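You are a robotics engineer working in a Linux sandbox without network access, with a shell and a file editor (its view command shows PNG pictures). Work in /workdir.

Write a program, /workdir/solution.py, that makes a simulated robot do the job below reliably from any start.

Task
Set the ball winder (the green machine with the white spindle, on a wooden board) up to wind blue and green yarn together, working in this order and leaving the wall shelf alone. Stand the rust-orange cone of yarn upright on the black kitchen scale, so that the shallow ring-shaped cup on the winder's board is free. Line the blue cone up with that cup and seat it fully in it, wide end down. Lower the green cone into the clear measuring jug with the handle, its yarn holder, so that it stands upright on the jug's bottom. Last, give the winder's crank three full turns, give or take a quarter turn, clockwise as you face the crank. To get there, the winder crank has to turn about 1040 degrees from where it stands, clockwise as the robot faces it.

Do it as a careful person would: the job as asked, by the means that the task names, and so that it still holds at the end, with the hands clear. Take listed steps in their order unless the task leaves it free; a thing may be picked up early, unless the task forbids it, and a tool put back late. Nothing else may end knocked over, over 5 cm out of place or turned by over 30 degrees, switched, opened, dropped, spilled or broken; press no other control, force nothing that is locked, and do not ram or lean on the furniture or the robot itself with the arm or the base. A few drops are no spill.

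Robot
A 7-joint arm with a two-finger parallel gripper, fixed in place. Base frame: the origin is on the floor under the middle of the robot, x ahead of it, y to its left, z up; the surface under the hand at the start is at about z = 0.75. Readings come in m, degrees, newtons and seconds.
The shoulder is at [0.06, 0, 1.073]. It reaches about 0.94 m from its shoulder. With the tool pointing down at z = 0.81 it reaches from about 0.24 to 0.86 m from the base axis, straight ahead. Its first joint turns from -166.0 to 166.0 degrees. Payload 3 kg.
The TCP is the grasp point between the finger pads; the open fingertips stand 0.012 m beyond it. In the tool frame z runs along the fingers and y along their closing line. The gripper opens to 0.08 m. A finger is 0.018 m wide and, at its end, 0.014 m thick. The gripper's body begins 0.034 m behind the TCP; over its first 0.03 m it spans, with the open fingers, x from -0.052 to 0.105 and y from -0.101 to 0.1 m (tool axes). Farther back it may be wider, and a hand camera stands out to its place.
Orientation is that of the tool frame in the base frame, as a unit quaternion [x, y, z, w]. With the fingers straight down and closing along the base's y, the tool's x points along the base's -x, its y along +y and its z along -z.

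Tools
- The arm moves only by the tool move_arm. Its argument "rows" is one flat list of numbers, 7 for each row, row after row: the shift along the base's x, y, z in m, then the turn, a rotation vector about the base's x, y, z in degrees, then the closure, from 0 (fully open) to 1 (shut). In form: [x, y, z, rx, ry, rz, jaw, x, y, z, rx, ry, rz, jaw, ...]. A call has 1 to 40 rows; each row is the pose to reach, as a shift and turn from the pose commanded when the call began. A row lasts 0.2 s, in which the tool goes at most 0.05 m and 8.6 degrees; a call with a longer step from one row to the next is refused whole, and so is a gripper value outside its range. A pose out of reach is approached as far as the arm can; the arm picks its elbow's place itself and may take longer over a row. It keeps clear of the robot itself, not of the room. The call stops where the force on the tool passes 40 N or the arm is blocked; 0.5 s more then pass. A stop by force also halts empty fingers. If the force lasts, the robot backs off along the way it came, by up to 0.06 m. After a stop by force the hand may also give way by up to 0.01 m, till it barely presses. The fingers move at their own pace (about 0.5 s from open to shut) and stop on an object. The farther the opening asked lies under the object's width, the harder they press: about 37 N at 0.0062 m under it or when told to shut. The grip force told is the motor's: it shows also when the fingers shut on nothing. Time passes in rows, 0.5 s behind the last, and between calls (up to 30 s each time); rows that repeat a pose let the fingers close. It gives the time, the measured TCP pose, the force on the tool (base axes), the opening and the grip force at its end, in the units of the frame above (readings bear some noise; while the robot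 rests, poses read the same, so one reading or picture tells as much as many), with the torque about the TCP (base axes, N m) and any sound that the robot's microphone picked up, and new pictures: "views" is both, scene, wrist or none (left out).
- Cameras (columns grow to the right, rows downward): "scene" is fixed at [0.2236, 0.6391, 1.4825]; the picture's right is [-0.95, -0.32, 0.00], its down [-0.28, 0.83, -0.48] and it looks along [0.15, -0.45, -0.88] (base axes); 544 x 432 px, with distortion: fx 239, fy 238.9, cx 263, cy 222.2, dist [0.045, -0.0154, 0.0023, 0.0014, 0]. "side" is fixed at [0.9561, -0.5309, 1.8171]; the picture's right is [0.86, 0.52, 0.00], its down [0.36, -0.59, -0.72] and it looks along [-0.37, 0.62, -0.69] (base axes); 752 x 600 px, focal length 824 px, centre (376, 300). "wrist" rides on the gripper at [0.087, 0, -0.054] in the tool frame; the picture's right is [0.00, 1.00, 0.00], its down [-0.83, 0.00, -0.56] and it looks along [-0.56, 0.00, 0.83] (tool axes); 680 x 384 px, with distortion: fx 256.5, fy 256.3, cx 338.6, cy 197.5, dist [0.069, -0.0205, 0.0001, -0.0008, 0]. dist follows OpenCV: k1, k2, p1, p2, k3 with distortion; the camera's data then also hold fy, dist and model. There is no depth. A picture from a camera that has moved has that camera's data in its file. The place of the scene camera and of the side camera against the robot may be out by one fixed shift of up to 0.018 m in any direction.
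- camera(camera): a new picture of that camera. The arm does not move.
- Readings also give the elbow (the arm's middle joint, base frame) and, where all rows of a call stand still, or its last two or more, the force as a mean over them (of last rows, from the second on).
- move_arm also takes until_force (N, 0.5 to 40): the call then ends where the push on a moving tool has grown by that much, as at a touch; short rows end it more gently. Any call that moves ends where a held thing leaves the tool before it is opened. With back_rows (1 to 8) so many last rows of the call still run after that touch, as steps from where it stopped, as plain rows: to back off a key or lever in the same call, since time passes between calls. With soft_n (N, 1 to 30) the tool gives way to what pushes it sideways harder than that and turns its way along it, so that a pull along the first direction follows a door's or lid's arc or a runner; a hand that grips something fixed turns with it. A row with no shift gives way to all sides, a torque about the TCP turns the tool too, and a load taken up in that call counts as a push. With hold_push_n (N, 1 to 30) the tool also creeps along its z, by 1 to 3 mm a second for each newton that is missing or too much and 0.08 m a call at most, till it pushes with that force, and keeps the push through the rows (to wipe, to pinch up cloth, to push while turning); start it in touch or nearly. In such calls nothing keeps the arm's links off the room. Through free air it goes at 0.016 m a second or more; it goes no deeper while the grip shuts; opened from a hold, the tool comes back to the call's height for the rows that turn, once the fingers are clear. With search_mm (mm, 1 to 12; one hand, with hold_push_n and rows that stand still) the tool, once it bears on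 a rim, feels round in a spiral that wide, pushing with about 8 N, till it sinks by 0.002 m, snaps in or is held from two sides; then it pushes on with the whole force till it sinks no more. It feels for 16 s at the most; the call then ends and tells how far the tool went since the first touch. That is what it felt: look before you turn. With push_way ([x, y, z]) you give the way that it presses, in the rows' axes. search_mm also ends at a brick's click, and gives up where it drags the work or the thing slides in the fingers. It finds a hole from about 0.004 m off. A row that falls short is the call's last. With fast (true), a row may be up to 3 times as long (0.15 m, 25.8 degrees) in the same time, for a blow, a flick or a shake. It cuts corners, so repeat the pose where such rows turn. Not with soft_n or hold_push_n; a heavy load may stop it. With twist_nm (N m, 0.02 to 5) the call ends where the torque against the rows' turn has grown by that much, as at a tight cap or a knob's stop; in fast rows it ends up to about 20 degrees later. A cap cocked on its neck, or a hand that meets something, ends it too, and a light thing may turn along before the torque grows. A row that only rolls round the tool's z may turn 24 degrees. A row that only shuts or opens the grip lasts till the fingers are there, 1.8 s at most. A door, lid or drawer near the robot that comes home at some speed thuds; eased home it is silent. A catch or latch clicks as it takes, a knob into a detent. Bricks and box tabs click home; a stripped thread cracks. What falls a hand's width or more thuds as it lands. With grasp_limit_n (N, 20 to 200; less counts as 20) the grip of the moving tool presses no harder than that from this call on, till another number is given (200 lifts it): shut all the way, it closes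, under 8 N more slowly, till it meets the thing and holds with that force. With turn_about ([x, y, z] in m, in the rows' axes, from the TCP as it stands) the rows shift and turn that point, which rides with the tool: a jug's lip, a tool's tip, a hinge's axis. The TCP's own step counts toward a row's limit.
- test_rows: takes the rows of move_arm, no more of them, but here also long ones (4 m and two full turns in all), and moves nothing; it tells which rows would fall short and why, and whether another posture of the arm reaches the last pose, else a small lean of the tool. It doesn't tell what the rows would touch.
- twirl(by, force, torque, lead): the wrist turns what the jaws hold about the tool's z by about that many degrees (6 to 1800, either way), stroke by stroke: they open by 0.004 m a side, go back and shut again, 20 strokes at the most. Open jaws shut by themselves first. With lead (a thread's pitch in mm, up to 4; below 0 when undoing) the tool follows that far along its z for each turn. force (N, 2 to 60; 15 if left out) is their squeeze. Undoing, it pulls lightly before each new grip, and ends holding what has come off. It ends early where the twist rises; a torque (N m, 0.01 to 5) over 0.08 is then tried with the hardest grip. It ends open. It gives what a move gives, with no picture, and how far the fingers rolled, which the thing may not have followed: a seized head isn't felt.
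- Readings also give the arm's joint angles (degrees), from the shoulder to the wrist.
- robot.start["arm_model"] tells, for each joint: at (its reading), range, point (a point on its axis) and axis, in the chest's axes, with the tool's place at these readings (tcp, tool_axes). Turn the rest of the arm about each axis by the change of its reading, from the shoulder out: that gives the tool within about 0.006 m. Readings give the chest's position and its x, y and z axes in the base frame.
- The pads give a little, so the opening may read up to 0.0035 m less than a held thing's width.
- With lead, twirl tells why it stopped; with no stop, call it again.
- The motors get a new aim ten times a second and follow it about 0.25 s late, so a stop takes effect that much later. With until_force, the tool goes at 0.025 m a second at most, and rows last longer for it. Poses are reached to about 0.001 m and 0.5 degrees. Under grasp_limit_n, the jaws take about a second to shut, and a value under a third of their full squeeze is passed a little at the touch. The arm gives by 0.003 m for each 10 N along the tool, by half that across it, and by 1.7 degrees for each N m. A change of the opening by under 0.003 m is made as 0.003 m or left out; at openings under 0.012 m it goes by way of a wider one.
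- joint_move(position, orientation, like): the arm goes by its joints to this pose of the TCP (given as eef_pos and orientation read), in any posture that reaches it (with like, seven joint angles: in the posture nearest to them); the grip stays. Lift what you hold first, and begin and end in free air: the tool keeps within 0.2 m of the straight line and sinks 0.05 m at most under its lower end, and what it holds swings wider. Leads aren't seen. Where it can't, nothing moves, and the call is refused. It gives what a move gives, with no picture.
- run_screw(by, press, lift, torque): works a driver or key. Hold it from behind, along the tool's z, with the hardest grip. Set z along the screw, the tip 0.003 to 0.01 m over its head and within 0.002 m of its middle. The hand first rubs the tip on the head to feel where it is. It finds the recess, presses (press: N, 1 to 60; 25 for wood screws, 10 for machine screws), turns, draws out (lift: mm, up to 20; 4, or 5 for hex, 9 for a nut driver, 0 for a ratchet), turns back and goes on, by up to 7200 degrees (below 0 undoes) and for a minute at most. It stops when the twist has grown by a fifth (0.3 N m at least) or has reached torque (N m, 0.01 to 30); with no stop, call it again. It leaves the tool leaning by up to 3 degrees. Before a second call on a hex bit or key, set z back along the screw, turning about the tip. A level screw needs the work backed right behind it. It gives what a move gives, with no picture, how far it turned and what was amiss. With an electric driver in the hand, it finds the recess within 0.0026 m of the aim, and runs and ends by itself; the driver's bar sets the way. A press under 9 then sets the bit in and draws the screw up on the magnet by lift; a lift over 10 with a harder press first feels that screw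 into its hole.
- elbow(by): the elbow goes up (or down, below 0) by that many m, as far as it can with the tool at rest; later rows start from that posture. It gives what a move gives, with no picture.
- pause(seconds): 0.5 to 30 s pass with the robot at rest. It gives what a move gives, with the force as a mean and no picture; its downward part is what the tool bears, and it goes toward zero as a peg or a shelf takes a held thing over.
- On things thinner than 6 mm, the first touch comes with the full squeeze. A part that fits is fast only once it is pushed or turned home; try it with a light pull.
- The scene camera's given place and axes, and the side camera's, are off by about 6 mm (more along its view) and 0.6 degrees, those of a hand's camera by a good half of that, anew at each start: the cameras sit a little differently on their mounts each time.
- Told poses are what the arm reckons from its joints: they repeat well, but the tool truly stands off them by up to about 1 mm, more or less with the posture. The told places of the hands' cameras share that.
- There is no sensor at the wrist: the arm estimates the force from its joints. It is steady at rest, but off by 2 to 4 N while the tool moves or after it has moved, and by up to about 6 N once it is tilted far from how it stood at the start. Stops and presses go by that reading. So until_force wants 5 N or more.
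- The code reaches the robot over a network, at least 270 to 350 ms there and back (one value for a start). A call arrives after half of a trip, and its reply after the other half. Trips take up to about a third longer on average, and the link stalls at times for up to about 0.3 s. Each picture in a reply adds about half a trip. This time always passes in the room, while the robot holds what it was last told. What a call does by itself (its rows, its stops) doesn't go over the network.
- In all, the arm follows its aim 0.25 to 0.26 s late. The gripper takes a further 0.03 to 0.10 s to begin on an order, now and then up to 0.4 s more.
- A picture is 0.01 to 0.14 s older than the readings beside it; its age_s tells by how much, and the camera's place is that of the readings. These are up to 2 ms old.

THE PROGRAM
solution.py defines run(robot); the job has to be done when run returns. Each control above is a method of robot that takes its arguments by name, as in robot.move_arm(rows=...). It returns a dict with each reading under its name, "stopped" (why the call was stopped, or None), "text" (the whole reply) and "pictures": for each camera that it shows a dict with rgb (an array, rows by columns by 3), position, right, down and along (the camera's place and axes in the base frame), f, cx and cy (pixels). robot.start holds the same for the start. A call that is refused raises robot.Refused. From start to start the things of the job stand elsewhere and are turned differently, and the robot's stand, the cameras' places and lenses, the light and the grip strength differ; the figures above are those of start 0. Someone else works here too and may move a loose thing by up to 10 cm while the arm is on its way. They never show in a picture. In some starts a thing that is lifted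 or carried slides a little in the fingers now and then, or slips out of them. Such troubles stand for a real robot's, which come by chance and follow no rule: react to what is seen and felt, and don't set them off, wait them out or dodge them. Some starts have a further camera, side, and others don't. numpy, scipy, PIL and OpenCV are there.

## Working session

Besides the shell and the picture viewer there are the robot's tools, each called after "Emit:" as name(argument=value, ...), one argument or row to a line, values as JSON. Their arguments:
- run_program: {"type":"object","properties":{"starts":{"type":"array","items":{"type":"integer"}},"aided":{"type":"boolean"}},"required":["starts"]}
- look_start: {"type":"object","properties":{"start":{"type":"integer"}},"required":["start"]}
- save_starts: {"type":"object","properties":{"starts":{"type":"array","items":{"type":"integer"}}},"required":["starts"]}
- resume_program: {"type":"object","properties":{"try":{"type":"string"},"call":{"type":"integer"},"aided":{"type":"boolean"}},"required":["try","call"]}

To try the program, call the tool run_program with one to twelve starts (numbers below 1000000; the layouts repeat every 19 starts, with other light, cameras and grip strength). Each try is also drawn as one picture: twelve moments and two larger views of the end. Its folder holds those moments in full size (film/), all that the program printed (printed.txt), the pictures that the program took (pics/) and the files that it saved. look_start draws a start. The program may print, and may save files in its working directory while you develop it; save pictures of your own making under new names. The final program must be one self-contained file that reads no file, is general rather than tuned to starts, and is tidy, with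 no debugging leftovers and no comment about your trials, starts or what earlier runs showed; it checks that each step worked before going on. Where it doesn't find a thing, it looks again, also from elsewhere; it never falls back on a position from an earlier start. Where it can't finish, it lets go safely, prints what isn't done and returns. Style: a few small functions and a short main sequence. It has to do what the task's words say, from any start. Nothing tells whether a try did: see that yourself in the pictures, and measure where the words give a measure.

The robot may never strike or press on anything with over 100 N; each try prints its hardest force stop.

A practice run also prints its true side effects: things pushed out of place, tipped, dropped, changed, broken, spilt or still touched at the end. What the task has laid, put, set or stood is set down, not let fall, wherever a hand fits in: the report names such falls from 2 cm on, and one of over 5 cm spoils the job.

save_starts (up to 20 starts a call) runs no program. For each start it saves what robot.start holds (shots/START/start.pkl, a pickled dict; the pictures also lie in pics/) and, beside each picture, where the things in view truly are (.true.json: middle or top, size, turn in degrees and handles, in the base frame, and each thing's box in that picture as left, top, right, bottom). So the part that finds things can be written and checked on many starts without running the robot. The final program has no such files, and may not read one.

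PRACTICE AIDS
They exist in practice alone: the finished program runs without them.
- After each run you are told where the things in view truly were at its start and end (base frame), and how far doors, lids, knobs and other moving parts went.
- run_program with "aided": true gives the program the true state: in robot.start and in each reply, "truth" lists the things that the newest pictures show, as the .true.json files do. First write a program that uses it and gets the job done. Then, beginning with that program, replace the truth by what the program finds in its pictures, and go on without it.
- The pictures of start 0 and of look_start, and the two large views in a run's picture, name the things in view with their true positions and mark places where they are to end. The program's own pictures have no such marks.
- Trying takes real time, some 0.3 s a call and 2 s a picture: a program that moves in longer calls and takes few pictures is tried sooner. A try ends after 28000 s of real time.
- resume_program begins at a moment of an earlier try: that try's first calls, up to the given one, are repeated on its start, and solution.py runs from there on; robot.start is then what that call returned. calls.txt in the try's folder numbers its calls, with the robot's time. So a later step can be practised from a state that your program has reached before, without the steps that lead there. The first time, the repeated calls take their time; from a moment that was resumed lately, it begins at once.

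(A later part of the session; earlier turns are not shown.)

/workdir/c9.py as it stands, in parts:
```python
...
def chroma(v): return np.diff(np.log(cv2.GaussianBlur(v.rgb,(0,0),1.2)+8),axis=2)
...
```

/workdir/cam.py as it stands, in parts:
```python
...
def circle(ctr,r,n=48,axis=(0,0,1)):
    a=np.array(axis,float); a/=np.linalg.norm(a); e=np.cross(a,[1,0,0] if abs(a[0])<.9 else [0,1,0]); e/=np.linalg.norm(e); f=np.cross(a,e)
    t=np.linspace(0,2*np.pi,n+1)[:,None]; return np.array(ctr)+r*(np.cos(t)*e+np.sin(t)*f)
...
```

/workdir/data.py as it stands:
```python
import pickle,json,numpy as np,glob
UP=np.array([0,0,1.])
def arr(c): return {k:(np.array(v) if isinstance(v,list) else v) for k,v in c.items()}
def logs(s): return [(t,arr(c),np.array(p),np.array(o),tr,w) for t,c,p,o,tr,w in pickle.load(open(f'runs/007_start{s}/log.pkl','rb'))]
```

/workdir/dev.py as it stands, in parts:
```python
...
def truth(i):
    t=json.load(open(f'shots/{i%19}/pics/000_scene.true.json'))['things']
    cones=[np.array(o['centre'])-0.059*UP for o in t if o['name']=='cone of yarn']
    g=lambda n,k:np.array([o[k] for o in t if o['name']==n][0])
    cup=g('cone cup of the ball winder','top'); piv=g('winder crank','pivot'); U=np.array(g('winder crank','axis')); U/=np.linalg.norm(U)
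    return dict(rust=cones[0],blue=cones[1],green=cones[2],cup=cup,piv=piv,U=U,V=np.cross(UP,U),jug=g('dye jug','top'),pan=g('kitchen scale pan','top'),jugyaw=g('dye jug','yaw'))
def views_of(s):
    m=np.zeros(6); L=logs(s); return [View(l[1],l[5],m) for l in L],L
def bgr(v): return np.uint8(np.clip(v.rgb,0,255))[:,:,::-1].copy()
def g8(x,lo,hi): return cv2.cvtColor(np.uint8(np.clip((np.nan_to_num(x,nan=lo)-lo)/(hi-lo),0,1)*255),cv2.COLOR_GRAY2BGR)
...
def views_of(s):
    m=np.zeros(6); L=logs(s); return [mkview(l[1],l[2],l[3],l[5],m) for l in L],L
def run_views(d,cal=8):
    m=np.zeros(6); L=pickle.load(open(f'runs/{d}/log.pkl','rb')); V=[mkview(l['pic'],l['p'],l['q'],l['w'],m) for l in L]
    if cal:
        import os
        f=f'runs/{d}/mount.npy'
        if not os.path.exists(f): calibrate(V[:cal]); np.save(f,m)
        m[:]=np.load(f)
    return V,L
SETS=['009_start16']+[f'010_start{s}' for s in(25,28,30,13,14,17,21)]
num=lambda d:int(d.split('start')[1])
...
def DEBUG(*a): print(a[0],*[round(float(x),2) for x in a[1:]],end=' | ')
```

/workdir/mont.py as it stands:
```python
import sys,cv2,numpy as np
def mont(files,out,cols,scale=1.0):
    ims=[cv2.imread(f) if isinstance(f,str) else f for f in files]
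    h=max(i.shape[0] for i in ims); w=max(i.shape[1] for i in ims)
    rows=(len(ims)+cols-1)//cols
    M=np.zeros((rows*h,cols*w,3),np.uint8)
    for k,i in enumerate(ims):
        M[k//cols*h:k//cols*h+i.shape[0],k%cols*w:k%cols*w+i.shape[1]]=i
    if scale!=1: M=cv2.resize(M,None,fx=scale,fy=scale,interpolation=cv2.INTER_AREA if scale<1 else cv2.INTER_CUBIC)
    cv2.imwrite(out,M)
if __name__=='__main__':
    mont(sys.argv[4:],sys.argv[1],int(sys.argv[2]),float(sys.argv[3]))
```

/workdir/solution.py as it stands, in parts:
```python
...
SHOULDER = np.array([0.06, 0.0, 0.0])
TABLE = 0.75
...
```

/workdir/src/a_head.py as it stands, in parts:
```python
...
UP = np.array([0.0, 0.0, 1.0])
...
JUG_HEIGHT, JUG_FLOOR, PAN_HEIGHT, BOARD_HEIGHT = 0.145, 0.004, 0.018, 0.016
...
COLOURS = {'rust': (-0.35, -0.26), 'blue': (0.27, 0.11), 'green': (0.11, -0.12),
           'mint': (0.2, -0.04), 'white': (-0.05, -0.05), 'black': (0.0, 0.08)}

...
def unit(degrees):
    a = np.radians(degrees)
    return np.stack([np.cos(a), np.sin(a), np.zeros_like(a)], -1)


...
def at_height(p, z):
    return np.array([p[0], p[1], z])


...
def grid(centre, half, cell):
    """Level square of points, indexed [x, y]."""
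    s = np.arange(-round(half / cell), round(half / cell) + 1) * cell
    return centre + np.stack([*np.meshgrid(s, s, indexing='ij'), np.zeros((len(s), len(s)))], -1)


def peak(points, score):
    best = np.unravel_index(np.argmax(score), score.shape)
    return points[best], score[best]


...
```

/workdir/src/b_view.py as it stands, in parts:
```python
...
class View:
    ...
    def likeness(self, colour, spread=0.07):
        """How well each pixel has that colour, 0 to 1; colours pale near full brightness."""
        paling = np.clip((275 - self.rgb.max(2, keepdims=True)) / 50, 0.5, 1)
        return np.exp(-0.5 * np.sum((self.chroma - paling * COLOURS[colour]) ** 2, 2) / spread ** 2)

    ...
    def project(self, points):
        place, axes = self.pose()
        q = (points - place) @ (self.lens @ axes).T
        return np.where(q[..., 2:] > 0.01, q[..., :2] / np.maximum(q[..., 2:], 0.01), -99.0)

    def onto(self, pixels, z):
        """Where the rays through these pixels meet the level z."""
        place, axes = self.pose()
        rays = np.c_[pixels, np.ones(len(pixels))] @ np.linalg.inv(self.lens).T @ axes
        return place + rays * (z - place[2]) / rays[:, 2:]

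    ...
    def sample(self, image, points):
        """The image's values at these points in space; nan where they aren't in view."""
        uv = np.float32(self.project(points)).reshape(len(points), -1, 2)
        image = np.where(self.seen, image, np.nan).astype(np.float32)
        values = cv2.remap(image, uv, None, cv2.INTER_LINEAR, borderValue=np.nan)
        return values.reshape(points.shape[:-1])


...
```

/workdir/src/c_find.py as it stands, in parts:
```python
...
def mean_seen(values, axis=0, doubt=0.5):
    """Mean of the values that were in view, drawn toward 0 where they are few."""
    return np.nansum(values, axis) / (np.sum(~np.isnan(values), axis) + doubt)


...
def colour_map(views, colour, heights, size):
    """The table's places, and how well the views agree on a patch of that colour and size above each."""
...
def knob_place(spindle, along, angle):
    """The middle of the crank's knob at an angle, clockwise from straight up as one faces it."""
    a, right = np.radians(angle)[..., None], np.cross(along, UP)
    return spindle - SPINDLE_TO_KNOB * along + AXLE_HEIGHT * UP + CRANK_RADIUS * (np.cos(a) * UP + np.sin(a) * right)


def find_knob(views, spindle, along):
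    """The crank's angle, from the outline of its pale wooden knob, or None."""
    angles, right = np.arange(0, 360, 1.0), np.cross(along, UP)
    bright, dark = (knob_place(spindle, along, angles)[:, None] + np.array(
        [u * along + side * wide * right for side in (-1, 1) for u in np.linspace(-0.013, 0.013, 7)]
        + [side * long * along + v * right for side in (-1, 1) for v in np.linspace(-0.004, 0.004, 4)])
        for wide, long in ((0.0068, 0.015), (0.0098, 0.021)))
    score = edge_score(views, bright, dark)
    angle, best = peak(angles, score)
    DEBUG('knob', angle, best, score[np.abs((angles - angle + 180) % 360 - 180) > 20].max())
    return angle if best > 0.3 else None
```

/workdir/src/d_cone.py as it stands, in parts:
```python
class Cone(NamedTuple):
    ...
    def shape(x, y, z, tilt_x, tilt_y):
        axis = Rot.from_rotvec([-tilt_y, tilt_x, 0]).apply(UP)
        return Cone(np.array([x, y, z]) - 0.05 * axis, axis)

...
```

View /workdir/v/a.png

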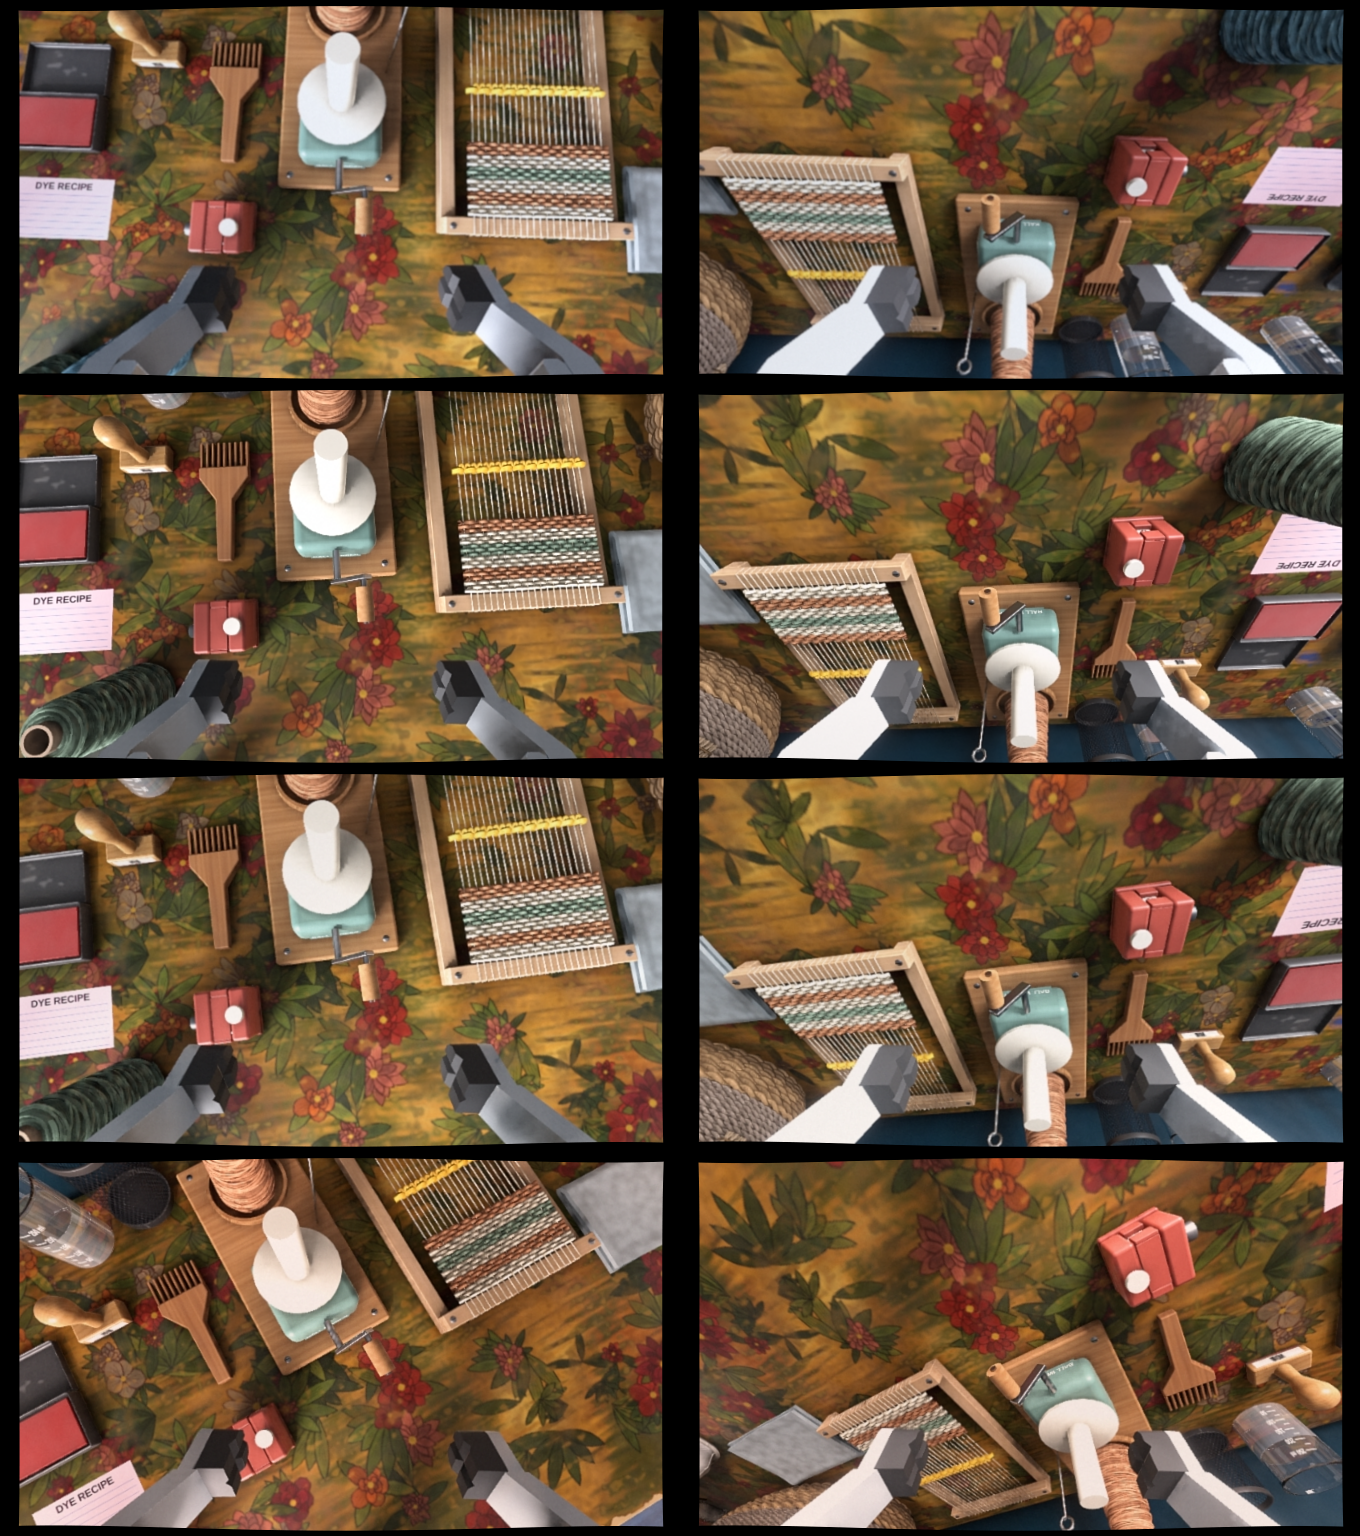

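View /workdir/start0/pics/000_side.png

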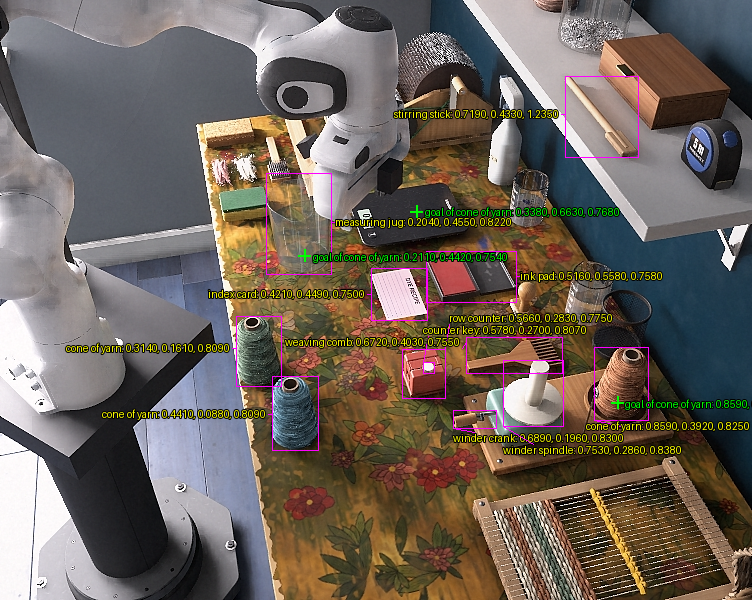

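```bash
cd /workdir; cat > c12.py <<'E'
from dev import *
ims=[]
for d in SETS:
    V,L=run_views(d); S=truth(num(d)); sp=at_height(S['piv']+.061*S['U'],TABLE); U=S['U']
    k=knob_place(sp,U,np.array(40.))
    for v in V[8:10]:
        P=np.array([k+u*U for u in np.linspace(-.012,.012,9)])
        print(d,[np.round(np.median(v.sample(v.chroma[...,i],P)),2) for i in(0,1)],np.median(v.sample(v.grey,P)).round(),end=' ')
        A=np.array([S['piv']-0.036*U+(k-S['piv']-((k-S['piv'])@U)*U)*f for f in np.linspace(.1,.8,6)])
        print([np.round(np.median(v.sample(v.chroma[...,i],A)),2) for i in(0,1)],np.median(v.sample(v.grey,A)).round(),end=' | ')
        c=v.project(S['piv'][None]-.04*U)[0].astype(int); im=cv2.resize(bgr(v)[c[1]-55:c[1]+55,c[0]-55:c[0]+55],None,fx=3,fy=3,interpolation=cv2.INTER_CUBIC)
        for p in np.r_[P[[0,-1]],A]:
            q=(v.project(p[None])[0]-(c-55)+.5)*3; cv2.circle(im,tuple(q.astype(int)),1,(0,255,0),-1)
        ims.append(im)
    print()
mont(ims,'v/a.png',4)
E
python3 c12.py
```

```text
009_start16 [np.float32(-0.29), np.float32(-0.3)] 152.0 [np.float32(-0.3), np.float32(-0.39)] 75.0 | 009_start16 [np.float32(-0.31), np.float32(-0.33)] 136.0 [np.float32(-0.29), np.float32(-0.1)] 47.0 | 
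010_start25 [np.float32(-0.27), np.float32(-0.3)] 156.0 [np.float32(-0.16), np.float32(-0.13)] 92.0 | 010_start25 [np.float32(-0.3), np.float32(-0.33)] 127.0 [np.float32(-0.16), np.float32(-0.16)] 59.0 | 
010_start28 [np.float32(-0.26), np.float32(-0.31)] 157.0 [np.float32(-0.17), np.float32(-0.19)] 90.0 | 010_start28 [np.float32(-0.27), np.float32(-0.33)] 172.0 [np.float32(-0.26), np.float32(-0.11)] 66.0 | 
010_start30 [np.float32(-0.28), np.float32(-0.37)] 166.0 [np.float32(-0.15), np.float32(-0.2)] 109.0 | 010_start30 [np.float32(-0.29), np.float32(-0.39)] 176.0 [np.float32(-0.26), np.float32(-0.08)] 72.0 | 
010_start13 [np.float32(-0.35), np.float32(-0.37)] 158.0 [np.float32(-0.27), np.float32(-0.25)] 94.0 | 010_start13 [np.float32(-0.36), np.float32(-0.4)] 163.0 [np.float32(-0.36), np.float32(-0.09)] 68.0 | 
010_start14 [np.float32(-0.29), np.float32(-0.29)] 140.0 [np.float32(-0.12), np.float32(-0.06)] 128.0 | 010_start14 [np.float32(-0.3), np.float32(-0.31)] 138.0 [np.float32(-0.12), np.float32(0.04)] 73.0 | 
010_start17 [np.float32(-0.3), np.float32(-0.34)] 144.0 [np.float32(-0.21), np.float32(-0.24)] 84.0 | 010_start17 [np.float32(-0.3), np.float32(-0.36)] 149.0 [np.float32(-0.21), np.float32(-0.17)] 66.0 | 
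010_start21 [np.float32(-0.29), np.float32(-0.35)] 155.0 [np.float32(-0.3), np.float32(-0.44)] 87.0 | 010_start21 [np.float32(-0.3), np.float32(-0.36)] 154.0 [np.float32(-0.22), np.float32(-0.18)] 64.0 | 
```

View /workdir/v/a.png

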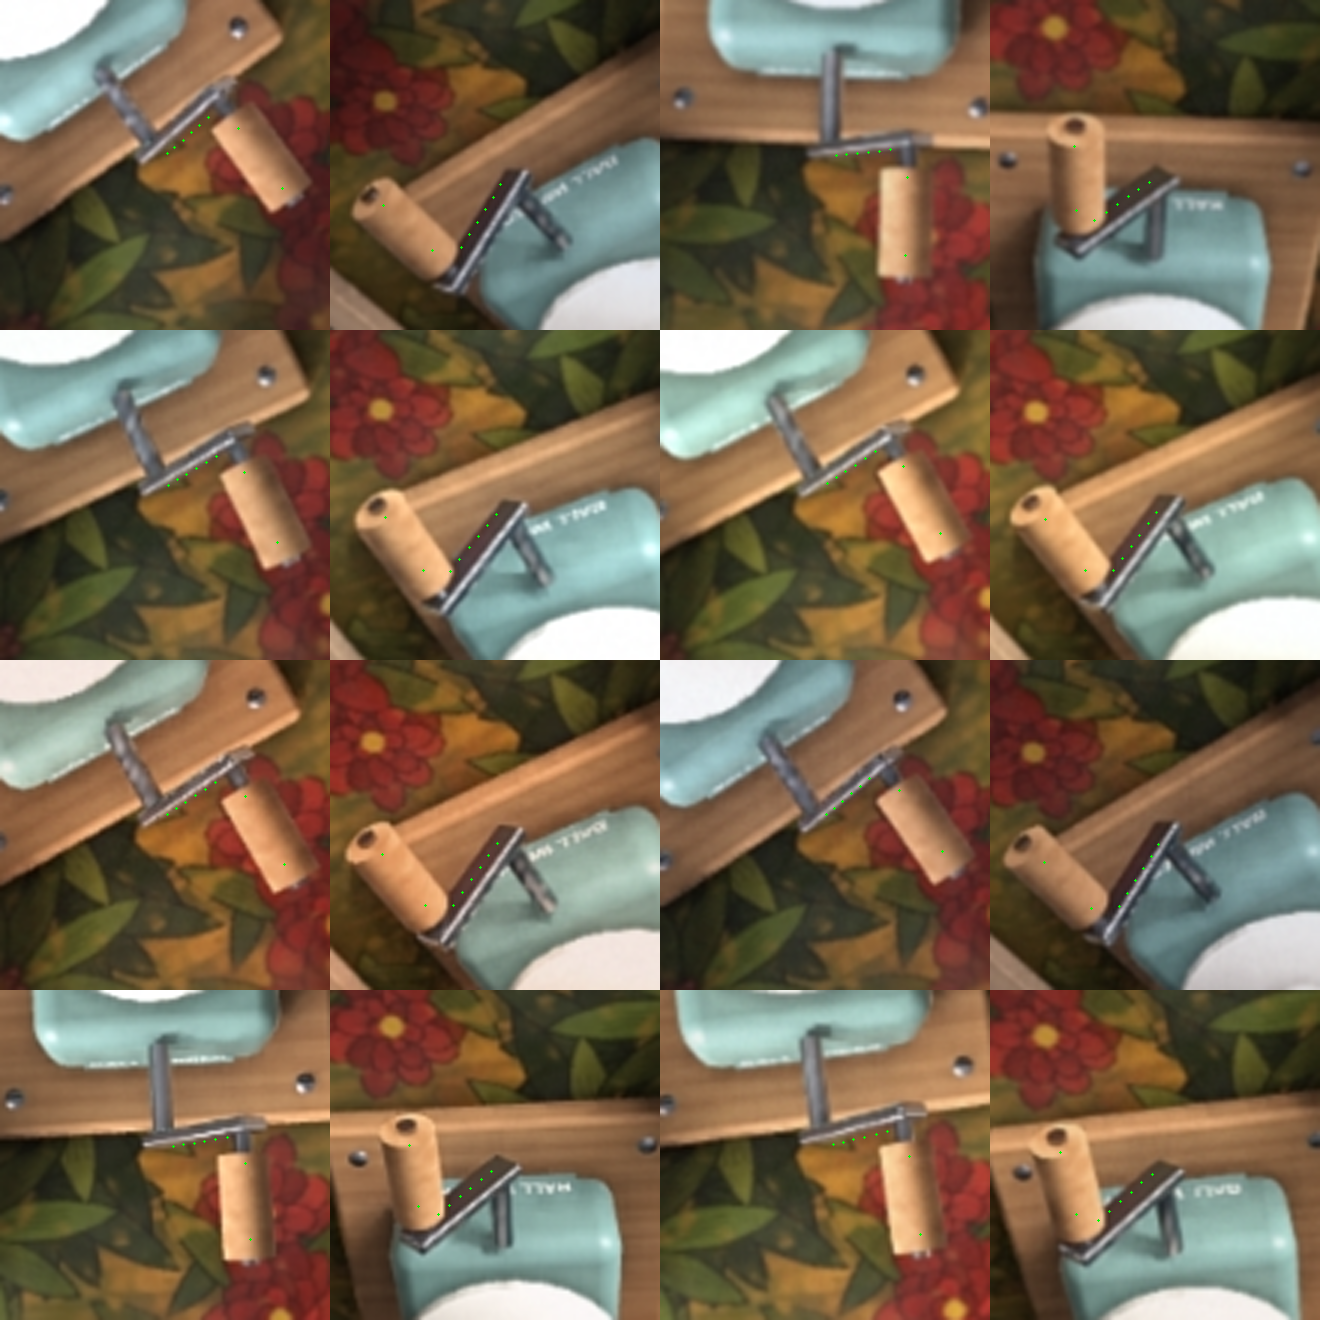

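```bash
cd /workdir; python3 - <<'E'
import re
s=open('src/a_head.py').read()
s=s.replace("'black': (0.0, 0.08)}","'black': (0.0, 0.08), 'wood': (-0.3, -0.35)}")
open('src/a_head.py','w').write(s)
s=open('src/c_find.py').read()
i=s.index('def find_knob')
s=s[:i]+'''def find_knob(views, spindle, along):
    """The crank's angle, from the outline of its wooden knob against the cloth, or None."""
    angles, right = np.arange(0, 360, 1.0), np.cross(along, UP)
    inner, outer = (knob_place(spindle, along, angles)[:, None] + np.array(
        [u * along + side * wide * right for side in (-1, 1) for u in np.linspace(-0.012, 0.012, 7)]
        + [-long * along + v * right for v in np.linspace(-0.004, 0.004, 4)])
        for wide, long in ((0.005, 0.012), (0.0105, 0.022)))
    images = [v.likeness('wood', 0.12) for v in views]
    score = mean_seen(np.hstack([v.sample(image, inner) - v.sample(image, outer) for v, image in zip(views, images)]), 1)
    angle, best = peak(angles, score)
    DEBUG('knob', angle, best, score[np.abs((angles - angle + 180) % 360 - 180) > 20].max())
    return angle if best > 0.3 else None
'''
open('src/c_find.py','w').write(s)
E
cat > c12.py <<'E'
from dev import *
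ims=[]
for d in SETS:
    V,L=run_views(d); S=truth(num(d)); sp=at_height(S['piv']+.061*S['U'],TABLE); U=S['U']
    for ks in([8],[7,8],[8,9],[6,7,8]): find_knob([V[k] for k in ks],sp,U)
    print()
    m=V[0].mount.copy(); V[0].mount[:]=0
    P,sc=colour_map(V[:5], 'black', [PAN_HEIGHT], 0.15)
    im=g8(sc,0,.5); c=((S['pan']-P[0,0])/.005)[[1,0]].astype(int); cv2.circle(im,tuple(c),20,(0,255,0),1); ims.append(im[::-1,::-1])
    bl=mean_seen(np.array([v.sample(v.likeness('black'),P+.018*UP) for v in V[:5]])); ims.append(g8(bl,0,1)[::-1,::-1])
    o=np.nanmean([np.dstack([v.sample(v.rgb[...,i],P) for i in(2,1,0)]) for v in V[:5]],0); ims.append(np.uint8(np.nan_to_num(o))[::-1,::-1])
mont(ims,'v/a.png',6,0.65)
E
python3 c12.py
```

```text
knob 42.0 0.77 0.72 | knob 40.0 0.75 0.54 | knob 43.0 0.51 0.39 | knob 40.0 0.55 0.4 | 
knob 38.0 0.81 0.61 | knob 38.0 0.66 0.39 | knob 38.0 0.53 0.33 | knob 38.0 0.66 0.39 | 
knob 41.0 0.84 0.67 | knob 41.0 0.71 0.49 | knob 44.0 0.5 0.34 | knob 41.0 0.57 0.36 | 
knob 38.0 0.63 0.4 | knob 37.0 0.57 0.42 | knob 62.0 0.45 0.26 | knob 37.0 0.5 0.3 | 
knob 41.0 0.56 0.44 | knob 36.0 0.49 0.42 | knob 44.0 0.34 0.24 | knob 35.0 0.33 0.28 | 
knob 38.0 0.77 0.65 | knob 37.0 0.73 0.5 | knob 38.0 0.42 0.34 | knob 38.0 0.51 0.36 | 
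knob 33.0 0.7 0.58 | knob 37.0 0.64 0.52 | knob 36.0 0.42 0.28 | knob 37.0 0.56 0.34 | 
knob 37.0 0.78 0.63 | knob 35.0 0.82 0.7 | knob 37.0 0.47 0.33 | knob 35.0 0.72 0.46 | 
```

View /workdir/v/a.png

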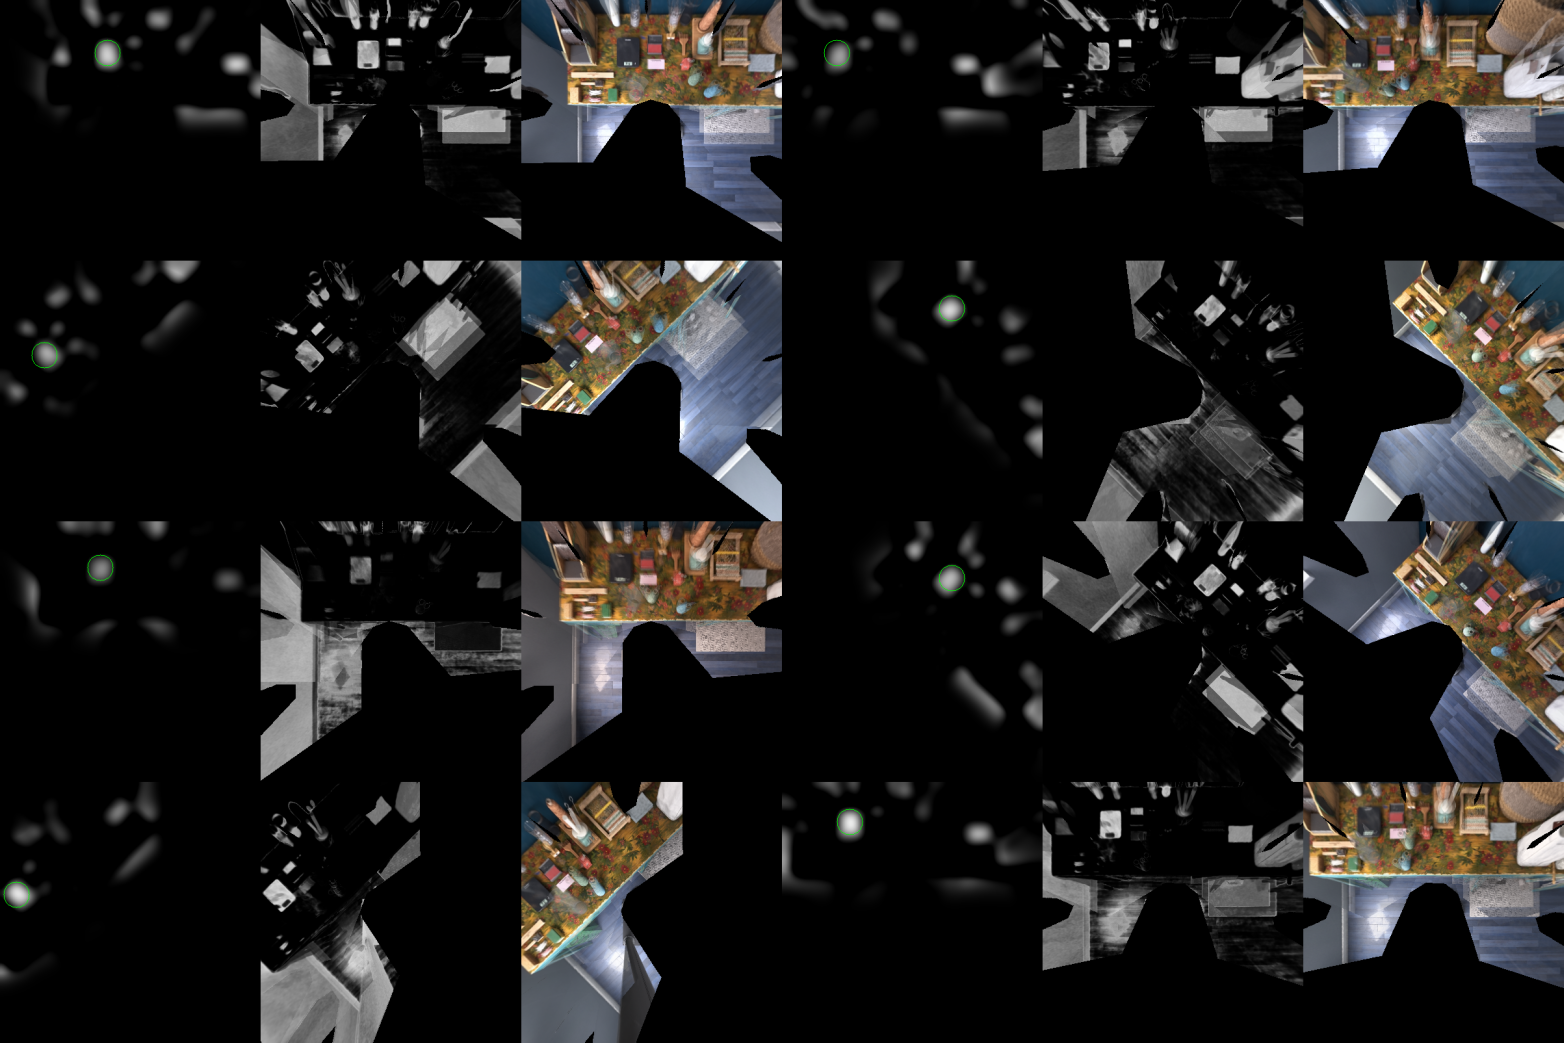

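```bash
cd /workdir; cat > c13.py <<'E'
from dev import *
rows=[]
sets=[(d,)+run_views(d) for d in SETS]+[(f'007_start{s}',)+views_of(s) for s in range(6)]
for d,V,L in sets:
    S=truth(num(d)); sp=at_height(S['piv']+.061*S['U'],TABLE); V=V[:5] if d[:3]!='007' else V[:3]
    def col(P):
        return [np.nanmedian(np.concatenate([v.sample(im(v),P).ravel() for v in V])) for im in(lambda v:v.chroma[...,0],lambda v:v.chroma[...,1],lambda v:v.grey)]
    pan=col(grid(S['pan'],.04,.004)); disc=col(sp+.067*UP+.035*unit(np.arange(0,360,10.)))
    blue=col(S['blue']+np.linspace(.02,.08,20)[:,None]*UP); green=col(S['green']+np.linspace(.02,.08,20)[:,None]*UP)
    cl=np.concatenate([np.c_[v.chroma[(v.chroma.sum(2)<-.6)&(v.seen>0)],v.grey[(v.chroma.sum(2)<-.6)&(v.seen>0)]] for v in V]); cloth=np.median(cl,0)
    fm=[]
    for v in V:
        m=(v.seen==0)&(v.grey>40); m[:200]=0; m[365:]=0; m[:,:40]=0; m[:,640:]=0; m=cv2.erode(np.uint8(m),np.ones((15,15)))>0
        fm.append(np.c_[v.chroma[m],v.grey[m]])
    fing=np.median(np.concatenate(fm),0)
    r=np.r_[pan,disc,blue,green,cloth,fing]; rows.append(r); print(d.ljust(12),' | '.join(f'{a:5.2f} {b:5.2f} {c:3.0f}' for a,b,c in r.reshape(-1,3)))
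R=np.array(rows).reshape(len(rows),-1,3)
print('mean',R.mean(0).round(2).tolist())
print('sd',R[:,:,:2].std(0).round(3).tolist())
for k in(4,5): print('sd after',k,(R[:,:,:2]-R[:,k:k+1,:2]).std(0).round(3).tolist())
E
python3 c13.py
```

```text
009_start16   0.02  0.13  52 | -0.00  0.00 251 |  0.30  0.16 165 |  0.14 -0.07 166 | -0.28 -0.52  85 |  0.01  0.07 147
010_start25   0.03  0.13  46 | -0.01 -0.01 226 |  0.29  0.15 153 |  0.15 -0.07 130 | -0.27 -0.55  76 |  0.02  0.07 145
010_start28   0.05  0.10  54 | -0.00 -0.02 239 |  0.34  0.15 147 |  0.16 -0.08 191 | -0.25 -0.55  75 |  0.02  0.05 158
010_start30   0.01  0.04  55 | -0.01 -0.04 247 |  0.29  0.09 178 |  0.12 -0.13 202 | -0.26 -0.59  84 |  0.01  0.00 169
010_start13  -0.07  0.04  42 | -0.07 -0.06 204 |  0.19  0.06 152 |  0.03 -0.13 170 | -0.33 -0.58  72 | -0.06 -0.01 135
010_start14   0.02  0.14  44 | -0.02  0.00 209 |  0.31  0.17 146 |  0.05 -0.06 146 | -0.28 -0.52  74 |  0.01  0.08 157
010_start17   0.02  0.07  49 | -0.03 -0.04 219 |  0.20  0.05 221 |  0.13 -0.11 168 | -0.26 -0.57  79 | -0.00  0.04 123
010_start21   0.01  0.07  53 | -0.03 -0.04 236 |  0.25  0.07 193 |  0.12 -0.11 178 | -0.27 -0.57  81 | -0.00  0.03 141
007_start0   -0.01  0.06  50 | -0.02 -0.05 244 |  0.26  0.09 168 | -0.02 -0.14  38 | -0.29 -0.57  74 | -0.01 -0.00 146
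007_start1   -0.00  0.07  52 | -0.01 -0.03 251 |  0.28  0.11 165 |  0.11 -0.12 127 | -0.28 -0.56  84 | -0.02  0.01 134
007_start2    0.00  0.04  53 | -0.03 -0.06 233 |  0.28  0.09 136 |  0.12 -0.14 180 | -0.27 -0.58  83 |  0.00  0.00 220
007_start3   -0.00  0.05  52 | -0.01 -0.04 251 |  0.26  0.08 206 |  0.10 -0.14 128 | -0.28 -0.56  82 | -0.00  0.00 162
007_start4     nan   nan nan | -0.04 -0.03 192 |  0.27  0.13 168 |   nan   nan nan | -0.28 -0.55  66 | -0.00  0.05 174
007_start5   -0.02  0.07  40 | -0.04 -0.06 210 |  0.25  0.10 144 |  0.09 -0.13 142 | -0.31 -0.57  67 | -0.03  0.01 137
mean [[nan, nan, nan], [-0.019999999552965164, -0.029999999329447746, 229.50999450683594], [0.27000001072883606, 0.10999999940395355, 167.32000732421875], [nan, nan, nan], [-0.2800000011920929, -0.5600000023841858, 77.3499984741211], [-0.0, 0.029999999329447746, 153.30999755859375]]
sd [[nan, nan], [0.01899999938905239, 0.020999999716877937], [0.03999999910593033, 0.03799999877810478], [nan, nan], [0.019999999552965164, 0.019999999552965164], [0.019999999552965164, 0.028999999165534973]]
sd after 4 [[nan, nan], [0.013000000268220901, 0.008999999612569809], [0.03200000151991844, 0.024000000208616257], [nan, nan], [0.0, 0.0], [0.008999999612569809, 0.01600000075995922]]
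sd after 5 [[nan, nan], [0.012000000104308128, 0.014999999664723873], [0.02800000086426735, 0.024000000208616257], [nan, nan], [0.008999999612569809, 0.01600000075995922], [0.0, 0.0]]
```

```bash
cd /workdir; grep -l "rock" *.py; cat t5.py | head -60; ls runs/004_start17 runs/007_start0 | head -40; tail -5 runs/004_start17/printed.txt; python3 - <<'E'
from data import logs
for s in range(6): print(s,[l[0] for l in logs(s)])
E
```

```text
from cam import *; from kin import *; from mont import mont
ims=[]
for i in (0,1,2,6,7,17):
    s=pickle.load(open(f'shots/{i}/start.pkl','rb')); c=s['pictures']['side']; M=Model(s)
    im=c['rgb'][:,:,::-1].copy(); B=M.balls(np.radians(s['joint angles']))
    for b,r in zip(B,M.r):
        u=proj(c,b); d=(b-c['position'])@c['along']; cv2.circle(im,(int(u[0]),int(u[1])),int(r*c['f']/d),(0,0,255),1)
    u=proj(c,M.tcp+[0,0,.13]).astype(int); im=cv2.warpAffine(im,np.float32([[1,0,200-u[0]],[0,1,200-u[1]]]),(400,400)); ims.append(im)
mont(ims,'v/a.png',3,1.1)
runs/004_start17:
calls.txt
film
film.png
pics
printed.txt
solution.py

runs/007_start0:
calls.txt
film
film.png
log.pkl
pics
printed.txt
solution.py
chest position: [-0.0001, 0.0001, 1.0729]
chest axes: [[1.0, 0.0, 0.0], [0.0, 1.0, 0.0], [0.0, 0.0, 1.0]]
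heard: thud
stopped in row 3: the held thing left the tool; the commanded pose is now the measured one
      cone [0.196, 0.876, 0.827] 0      cone [0.424, 0.365, 0.779] 96      cone [0.292, 0.518, 0.809] 0      crank 40.0 [[0.543, 0.396, 0.837]]
0 ['survey', 'survey', 'survey', 'survey', 'survey', 'jug', 'winder', 'winder2', 'hover rust', 'at rust', 'grip rust', 'above rust', 'low rust', 'done rust', 'cup', 'hover blue', 'at blue', 'hover blue', 'at blue', 'grip blue', 'above blue', 'low blue', 'done blue', 'top green', 'hover green', 'at green', 'grip green', 'above green', 'lost green', 'lost green', 'top jug']
1 ['survey', 'survey', 'survey', 'survey', 'survey', 'jug', 'winder', 'winder2', 'hover rust', 'at rust', 'grip rust', 'above rust', 'low rust', 'done rust', 'cup', 'hover blue', 'at blue', 'grip blue', 'above blue', 'low blue', 'done blue', 'top green', 'hover green', 'at green', 'grip green', 'above green', 'low green', 'done green', 'top jug']
2 ['survey', 'survey', 'survey', 'survey', 'survey', 'jug', 'winder', 'winder2', 'hover rust', 'at rust', 'grip rust', 'above rust', 'low rust', 'done rust', 'cup', 'hover blue', 'at blue', 'hover blue', 'at blue', 'grip blue', 'above blue', 'low blue', 'done blue', 'top green', 'hover green', 'at green', 'grip green', 'above green', 'low green', 'done green', 'top jug']
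3 ['survey', 'survey', 'survey', 'survey', 'survey', 'jug', 'winder', 'winder2', 'hover rust', 'at rust', 'grip rust', 'above rust', 'low rust', 'done rust', 'cup', 'hover blue', 'at blue', 'grip blue', 'above blue', 'lost blue', 'lost blue', 'top green', 'hover green', 'at green', 'grip green', 'above green', 'lost green', 'lost green', 'top jug']
4 ['survey', 'survey', 'survey', 'survey', 'survey', 'jug', 'winder', 'winder2', 'hover rust', 'at rust', 'grip rust', 'above rust', 'low rust', 'done rust', 'cup', 'hover blue', 'at blue', 'grip blue', 'above blue', 'lost blue', 'lost blue', 'top green', 'hover green', 'at green', 'grip green', 'above green', 'lost green', 'lost green', 'top jug']
5 ['survey', 'survey', 'survey', 'survey', 'survey', 'jug', 'winder', 'winder2', 'hover rust', 'at rust', 'grip rust', 'above rust', 'low rust', 'done rust', 'cup', 'hover blue', 'at blue', 'grip blue', 'above blue', 'low blue', 'done blue', 'top green', 'hover green', 'at green', 'grip green', 'above green', 'low green', 'done green', 'top jug']
```

```bash
cd /workdir; grep -n "rock" -B14 -A16 runs/006_start10/solution.py | tail -48; cat runs/006_start10/printed.txt | cut -c1-160 | tail -22
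```

```text
38-        r=s.r.camera(camera=cam); s.log.append((cam,r['pictures'][cam],s.last['eef_pos'],s.last['orientation'],r.get('truth')))
39-        for o in r.get('truth',[]):
40-            if o['name']=='cone of yarn' and o['centre'][2]<1.2: print('      cone',o['centre'],o['tilt'],end='')
41-            if o['name']=='winder crank': print('      crank',o['now'],o['handles'],end='')
42-        print()
43-        return r['pictures'][cam]
44-    def save(s): pickle.dump(s.log,open('log.pkl','wb'))
45-def run(robot):
46-    a=Arm(robot)
47-    T={}
48-    for o in robot.start['truth']: T.setdefault(o['name'],[]).append(o)
49-    c=T['winder crank'][0]; piv=np.array(c['pivot']); y=np.degrees(np.arctan2(c['axis'][1],c['axis'][0])); U=unit(y); V=unit(y+90)
50-    R=0.038; r=0.008; D=45
51-    def pose(phi,mid):
52:        f=np.radians(phi); rock=(phi-mid)/D*8
53:        A=np.array([y,20,13+rock])
54:        s=-r*np.radians(phi-mid-rock)*np.clip(2*np.sin(np.radians(mid+13*0)),-1,1)
55-        along=np.cos(np.radians(A[2]))*UP-np.sin(np.radians(A[2]))*V
56-        return piv-0.064*U+R*(np.cos(f)*UP-np.sin(f)*V)+(0.003+s)*along,A
57-    p,A=pose(40,40+D/2)
58-    a.go(p+0.2*UP,A,arc=True); a.grip(0.03)
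59-    a.go(p+0.04*UP); a.go(p,until_force=8)
60-    for k in range(17):
61-        ph=40+D*k
62-        a.jaw=1-0.0135/0.08
63-        if not a.send([pose(ph+d,ph+D/2) for d in np.array([0,0,.25,.5,.75,1,1])*D],until_force=25): break
64-        print('   want',ph+D,end=''); r_=robot.camera(camera='scene') if 0 else None
65-        a.jaw=1-0.026/0.08
66-        a.send([(a.p,a.a),pose(ph+D,ph+1.5*D),pose(ph+D,ph+1.5*D)])
67-        a.pic()
68-        if k in(2,3): a.pic('side')
69-    a.grip(0.04); a.go(a.p+0.1*UP); a.pic()
70-    a.save()
      cone [0.885, -0.28, 0.825] 0      cone [0.347, -0.055, 0.809] 0      cone [0.376, 0.044, 0.809] 0      crank 530.8 [[0.614, -0.286, 0.77]]
t78.1 [ 0.61  -0.257  0.783] [ 0. 20. 17.] err [-0.3  0.  -1.5] 0.3 None F [1.5, -2.9, -5.3] w 0.0157 18.3 q [-21, 36, -6, 115, 60, 32, -76]
   want 580t80.3 [ 0.61  -0.256  0.779] [ 0. 20.  9.] err [ 0.1  0.3 -0.6] 0.2 None F [0.0, -0.3, -0.2] w 0.0258 0.0 q [-18, 36, -7, 117, 60, 23, -76]
      cone [0.885, -0.28, 0.825] 0      cone [0.347, -0.055, 0.809] 0      cone [0.376, 0.044, 0.809] 0      crank 577.8 [[0.614, -0.257, 0.778]]
t84.0 [ 0.61  -0.244  0.81 ] [ 0. 20. 17.] err [ 0.2  1.  -0.9] 0.5 None F [0.0, 3.2, -5.5] w 0.0157 18.6 q [-19, 32, -7, 117, 58, 32, -72]
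   want 625t85.7 [ 0.61  -0.242  0.805] [ 0. 20.  9.] err [-0.1  0.   0.2] 0.3 None F [0.4, -0.2, -1.8] w 0.0255 0.0 q [-16, 32, -7, 120, 58, 22, -73]
      cone [0.885, -0.28, 0.825] 0      cone [0.347, -0.055, 0.809] 0      cone [0.376, 0.044, 0.809] 0      crank 624.1 [[0.614, -0.242, 0.804]]
t89.2 [ 0.61  -0.253  0.838] [ 0. 20. 17.] err [-0.4  1.3 -0.2] 0.4 None F [-1.8, 2.2, -3.4] w 0.0157 18.8 q [-19, 29, -9, 118, 55, 35, -70]
   want 670t91.3 [ 0.61  -0.251  0.833] [ 0. 20.  9.] err [-0.  -0.3 -0.2] 0.3 None F [0.1, 0.1, -0.3] w 0.0255 0.1 q [-16, 28, -9, 120, 54, 25, -70]
      cone [0.885, -0.28, 0.825] 0      cone [0.347, -0.055, 0.809] 0      cone [0.376, 0.044, 0.809] 0      crank 669.0 [[0.614, -0.25, 0.832]]
t95.6 [ 0.61  -0.278  0.851] [ 0. 20. 17.] err [-0.1  2.1  0.1] 0.3 None F [1.4, 6.0, -0.5] w 0.0157 20.2 q [-20, 29, -10, 116, 52, 38, -69]
   want 715t97.7 [ 0.61  -0.277  0.85 ] [ 0. 20.  9.] err [0.3 0.8 0.2] 0.4 None F [0.1, 0.5, 0.4] w 0.0255 0.0 q [-16, 28, -11, 118, 50, 29, -68]
      cone [0.885, -0.28, 0.825] 0      cone [0.347, -0.055, 0.809] 0      cone [0.376, 0.044, 0.809] 0      crank 713.7 [[0.614, -0.276, 0.846]]
t101.3 [ 0.61  -0.305  0.838] [ 0. 20. 17.] err [0.3 0.7 0.7] 0.3 None F [2.0, 1.9, 0.4] w 0.0157 18.0 q [-23, 32, -10, 112, 52, 39, -70]
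   want 760t103.0 [ 0.61  -0.305  0.843] [ 0. 20.  9.] err [ 0.3 -0.3 -0.2] 0.2 None F [-0.2, -0.9, -2.9] w 0.0258 0.1 q [-19, 31, -12, 115, 50, 30, -69]
      cone [0.885, -0.28, 0.825] 0      cone [0.347, -0.055, 0.809] 0      cone [0.376, 0.044, 0.809] 0      crank 760.2 [[0.614, -0.305, 0.837]]
t106.8 [ 0.61  -0.318  0.812] [ 0. 20. 17.] err [0.4 0.8 1.3] 0.3 None F [0.9, 2.0, 3.8] w 0.0157 18.2 q [-25, 36, -9, 109, 53, 39, -72]
   want 805t108.5 [ 0.61  -0.319  0.817] [ 0. 20.  9.] err [ 0.3  0.2 -0. ] 0.2 None F [0.2, 0.9, -2.9] w 0.0255 0.1 q [-21, 35, -10, 112, 52, 30, -72]
      cone [0.885, -0.28, 0.825] 0      cone [0.347, -0.055, 0.809] 0      cone [0.376, 0.044, 0.809] 0      crank 805.3 [[0.614, -0.318, 0.811]]
t111.0 [ 0.61  -0.319  0.817] [ 0. 20.  9.] err [ 0.3  0.1 -0. ] 0.2 None F [0.1, 0.9, -2.9] w 0.0395 0.0 q [-21, 35, -10, 112, 52, 30, -72]
t112.8 [ 0.61  -0.319  0.917] [ 0. 20.  9.] err [-0.2  0.3  0.3] 0.1 None F [1.1, 0.4, -1.3] w 0.0395 0.1 q [-18, 23, -15, 115, 42, 37, -62]
      cone [0.885, -0.28, 0.825] 0      cone [0.347, -0.055, 0.809] 0      cone [0.376, 0.044, 0.809] 0      crank 805.3 [[0.614, -0.318, 0.811]]
```

```bash
cd /workdir; cat > c14.py <<'E'
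from dev import *
def flat_mask(view, others):
    pixels=np.indices(view.seen.shape)[::-1].reshape(2,-1).T
    table=view.onto(pixels,TABLE).reshape(*view.seen.shape,3)
    mean=lambda im: cv2.blur(im,(11,11))
    soft=lambda v: cv2.GaussianBlur(v.shade,(0,0),1)
    a=np.where(view.seen,soft(view),np.nan).astype(np.float32)
    best=np.zeros(a.shape,np.float32)
    for o in others:
        b=o.sample(soft(o),table); ok=mean(np.float32(np.isnan(a+b)))<1e-3; A,B=np.nan_to_num(a-5),np.nan_to_num(b-5)
        cov=lambda x,y: mean(x*y)-mean(x)*mean(y)
        n=cov(A,B)/np.sqrt((cov(A,A)+1e-4)*(cov(B,B)+1e-4))
        best=np.maximum(best,np.where(ok&(np.abs(mean(A-B))<.3),np.nan_to_num(n),0))
    return best
ims=[]
for d in SETS[:4]:
    V,L=run_views(d); V=V[:8]; S=truth(num(d)); t=time.time()
    M=[flat_mask(v,[o for o in V if o is not v]) for v in V]
    if d==SETS[0]: mont([x for k in(2,5,6,7) for x in(bgr(V[k]),np.uint8(bgr(V[k])*(M[k]>.85)[...,None]))],'v/b.png',2)
    P=grid(at_height(SHOULDER,TABLE),1.0,.005)
    H=np.zeros(P.shape[:2])
    F=[cv2.morphologyEx(np.float32(m>.85),cv2.MORPH_OPEN,np.ones((3,3))) for m in M]
    for h in np.arange(.005,.1,.01):
        free=np.nansum([v.sample(f,P+h*UP) for v,f in zip(V,F)],0)>.5
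        H[~free]=h+.005
    print(time.time()-t)
    Q=S['piv']+np.arange(.35,-.4,-.002)[:,None,None]*S['U']+np.arange(.8,-.4,-.002)[None,:,None]*S['V']; Q[...,2]=TABLE
    Hq=ndimage.map_coordinates(H,((Q-P[0,0])[...,:2]/.005).transpose(2,0,1),order=0)
    ims+=[cv2.applyColorMap(g8(Hq,0,.1),cv2.COLORMAP_JET)]
    if d==SETS[0]: ims+=[np.uint8(np.nan_to_num(np.nanmedian([np.dstack([v.sample(v.rgb[...,i],Q) for i in(2,1,0)]) for v in V],0)))]
mont(ims,'v/a.png',2)
E
python3 c14.py
```

```text
1.8821570873260498
1.4848825931549072
1.4452698230743408
1.4491243362426758
```

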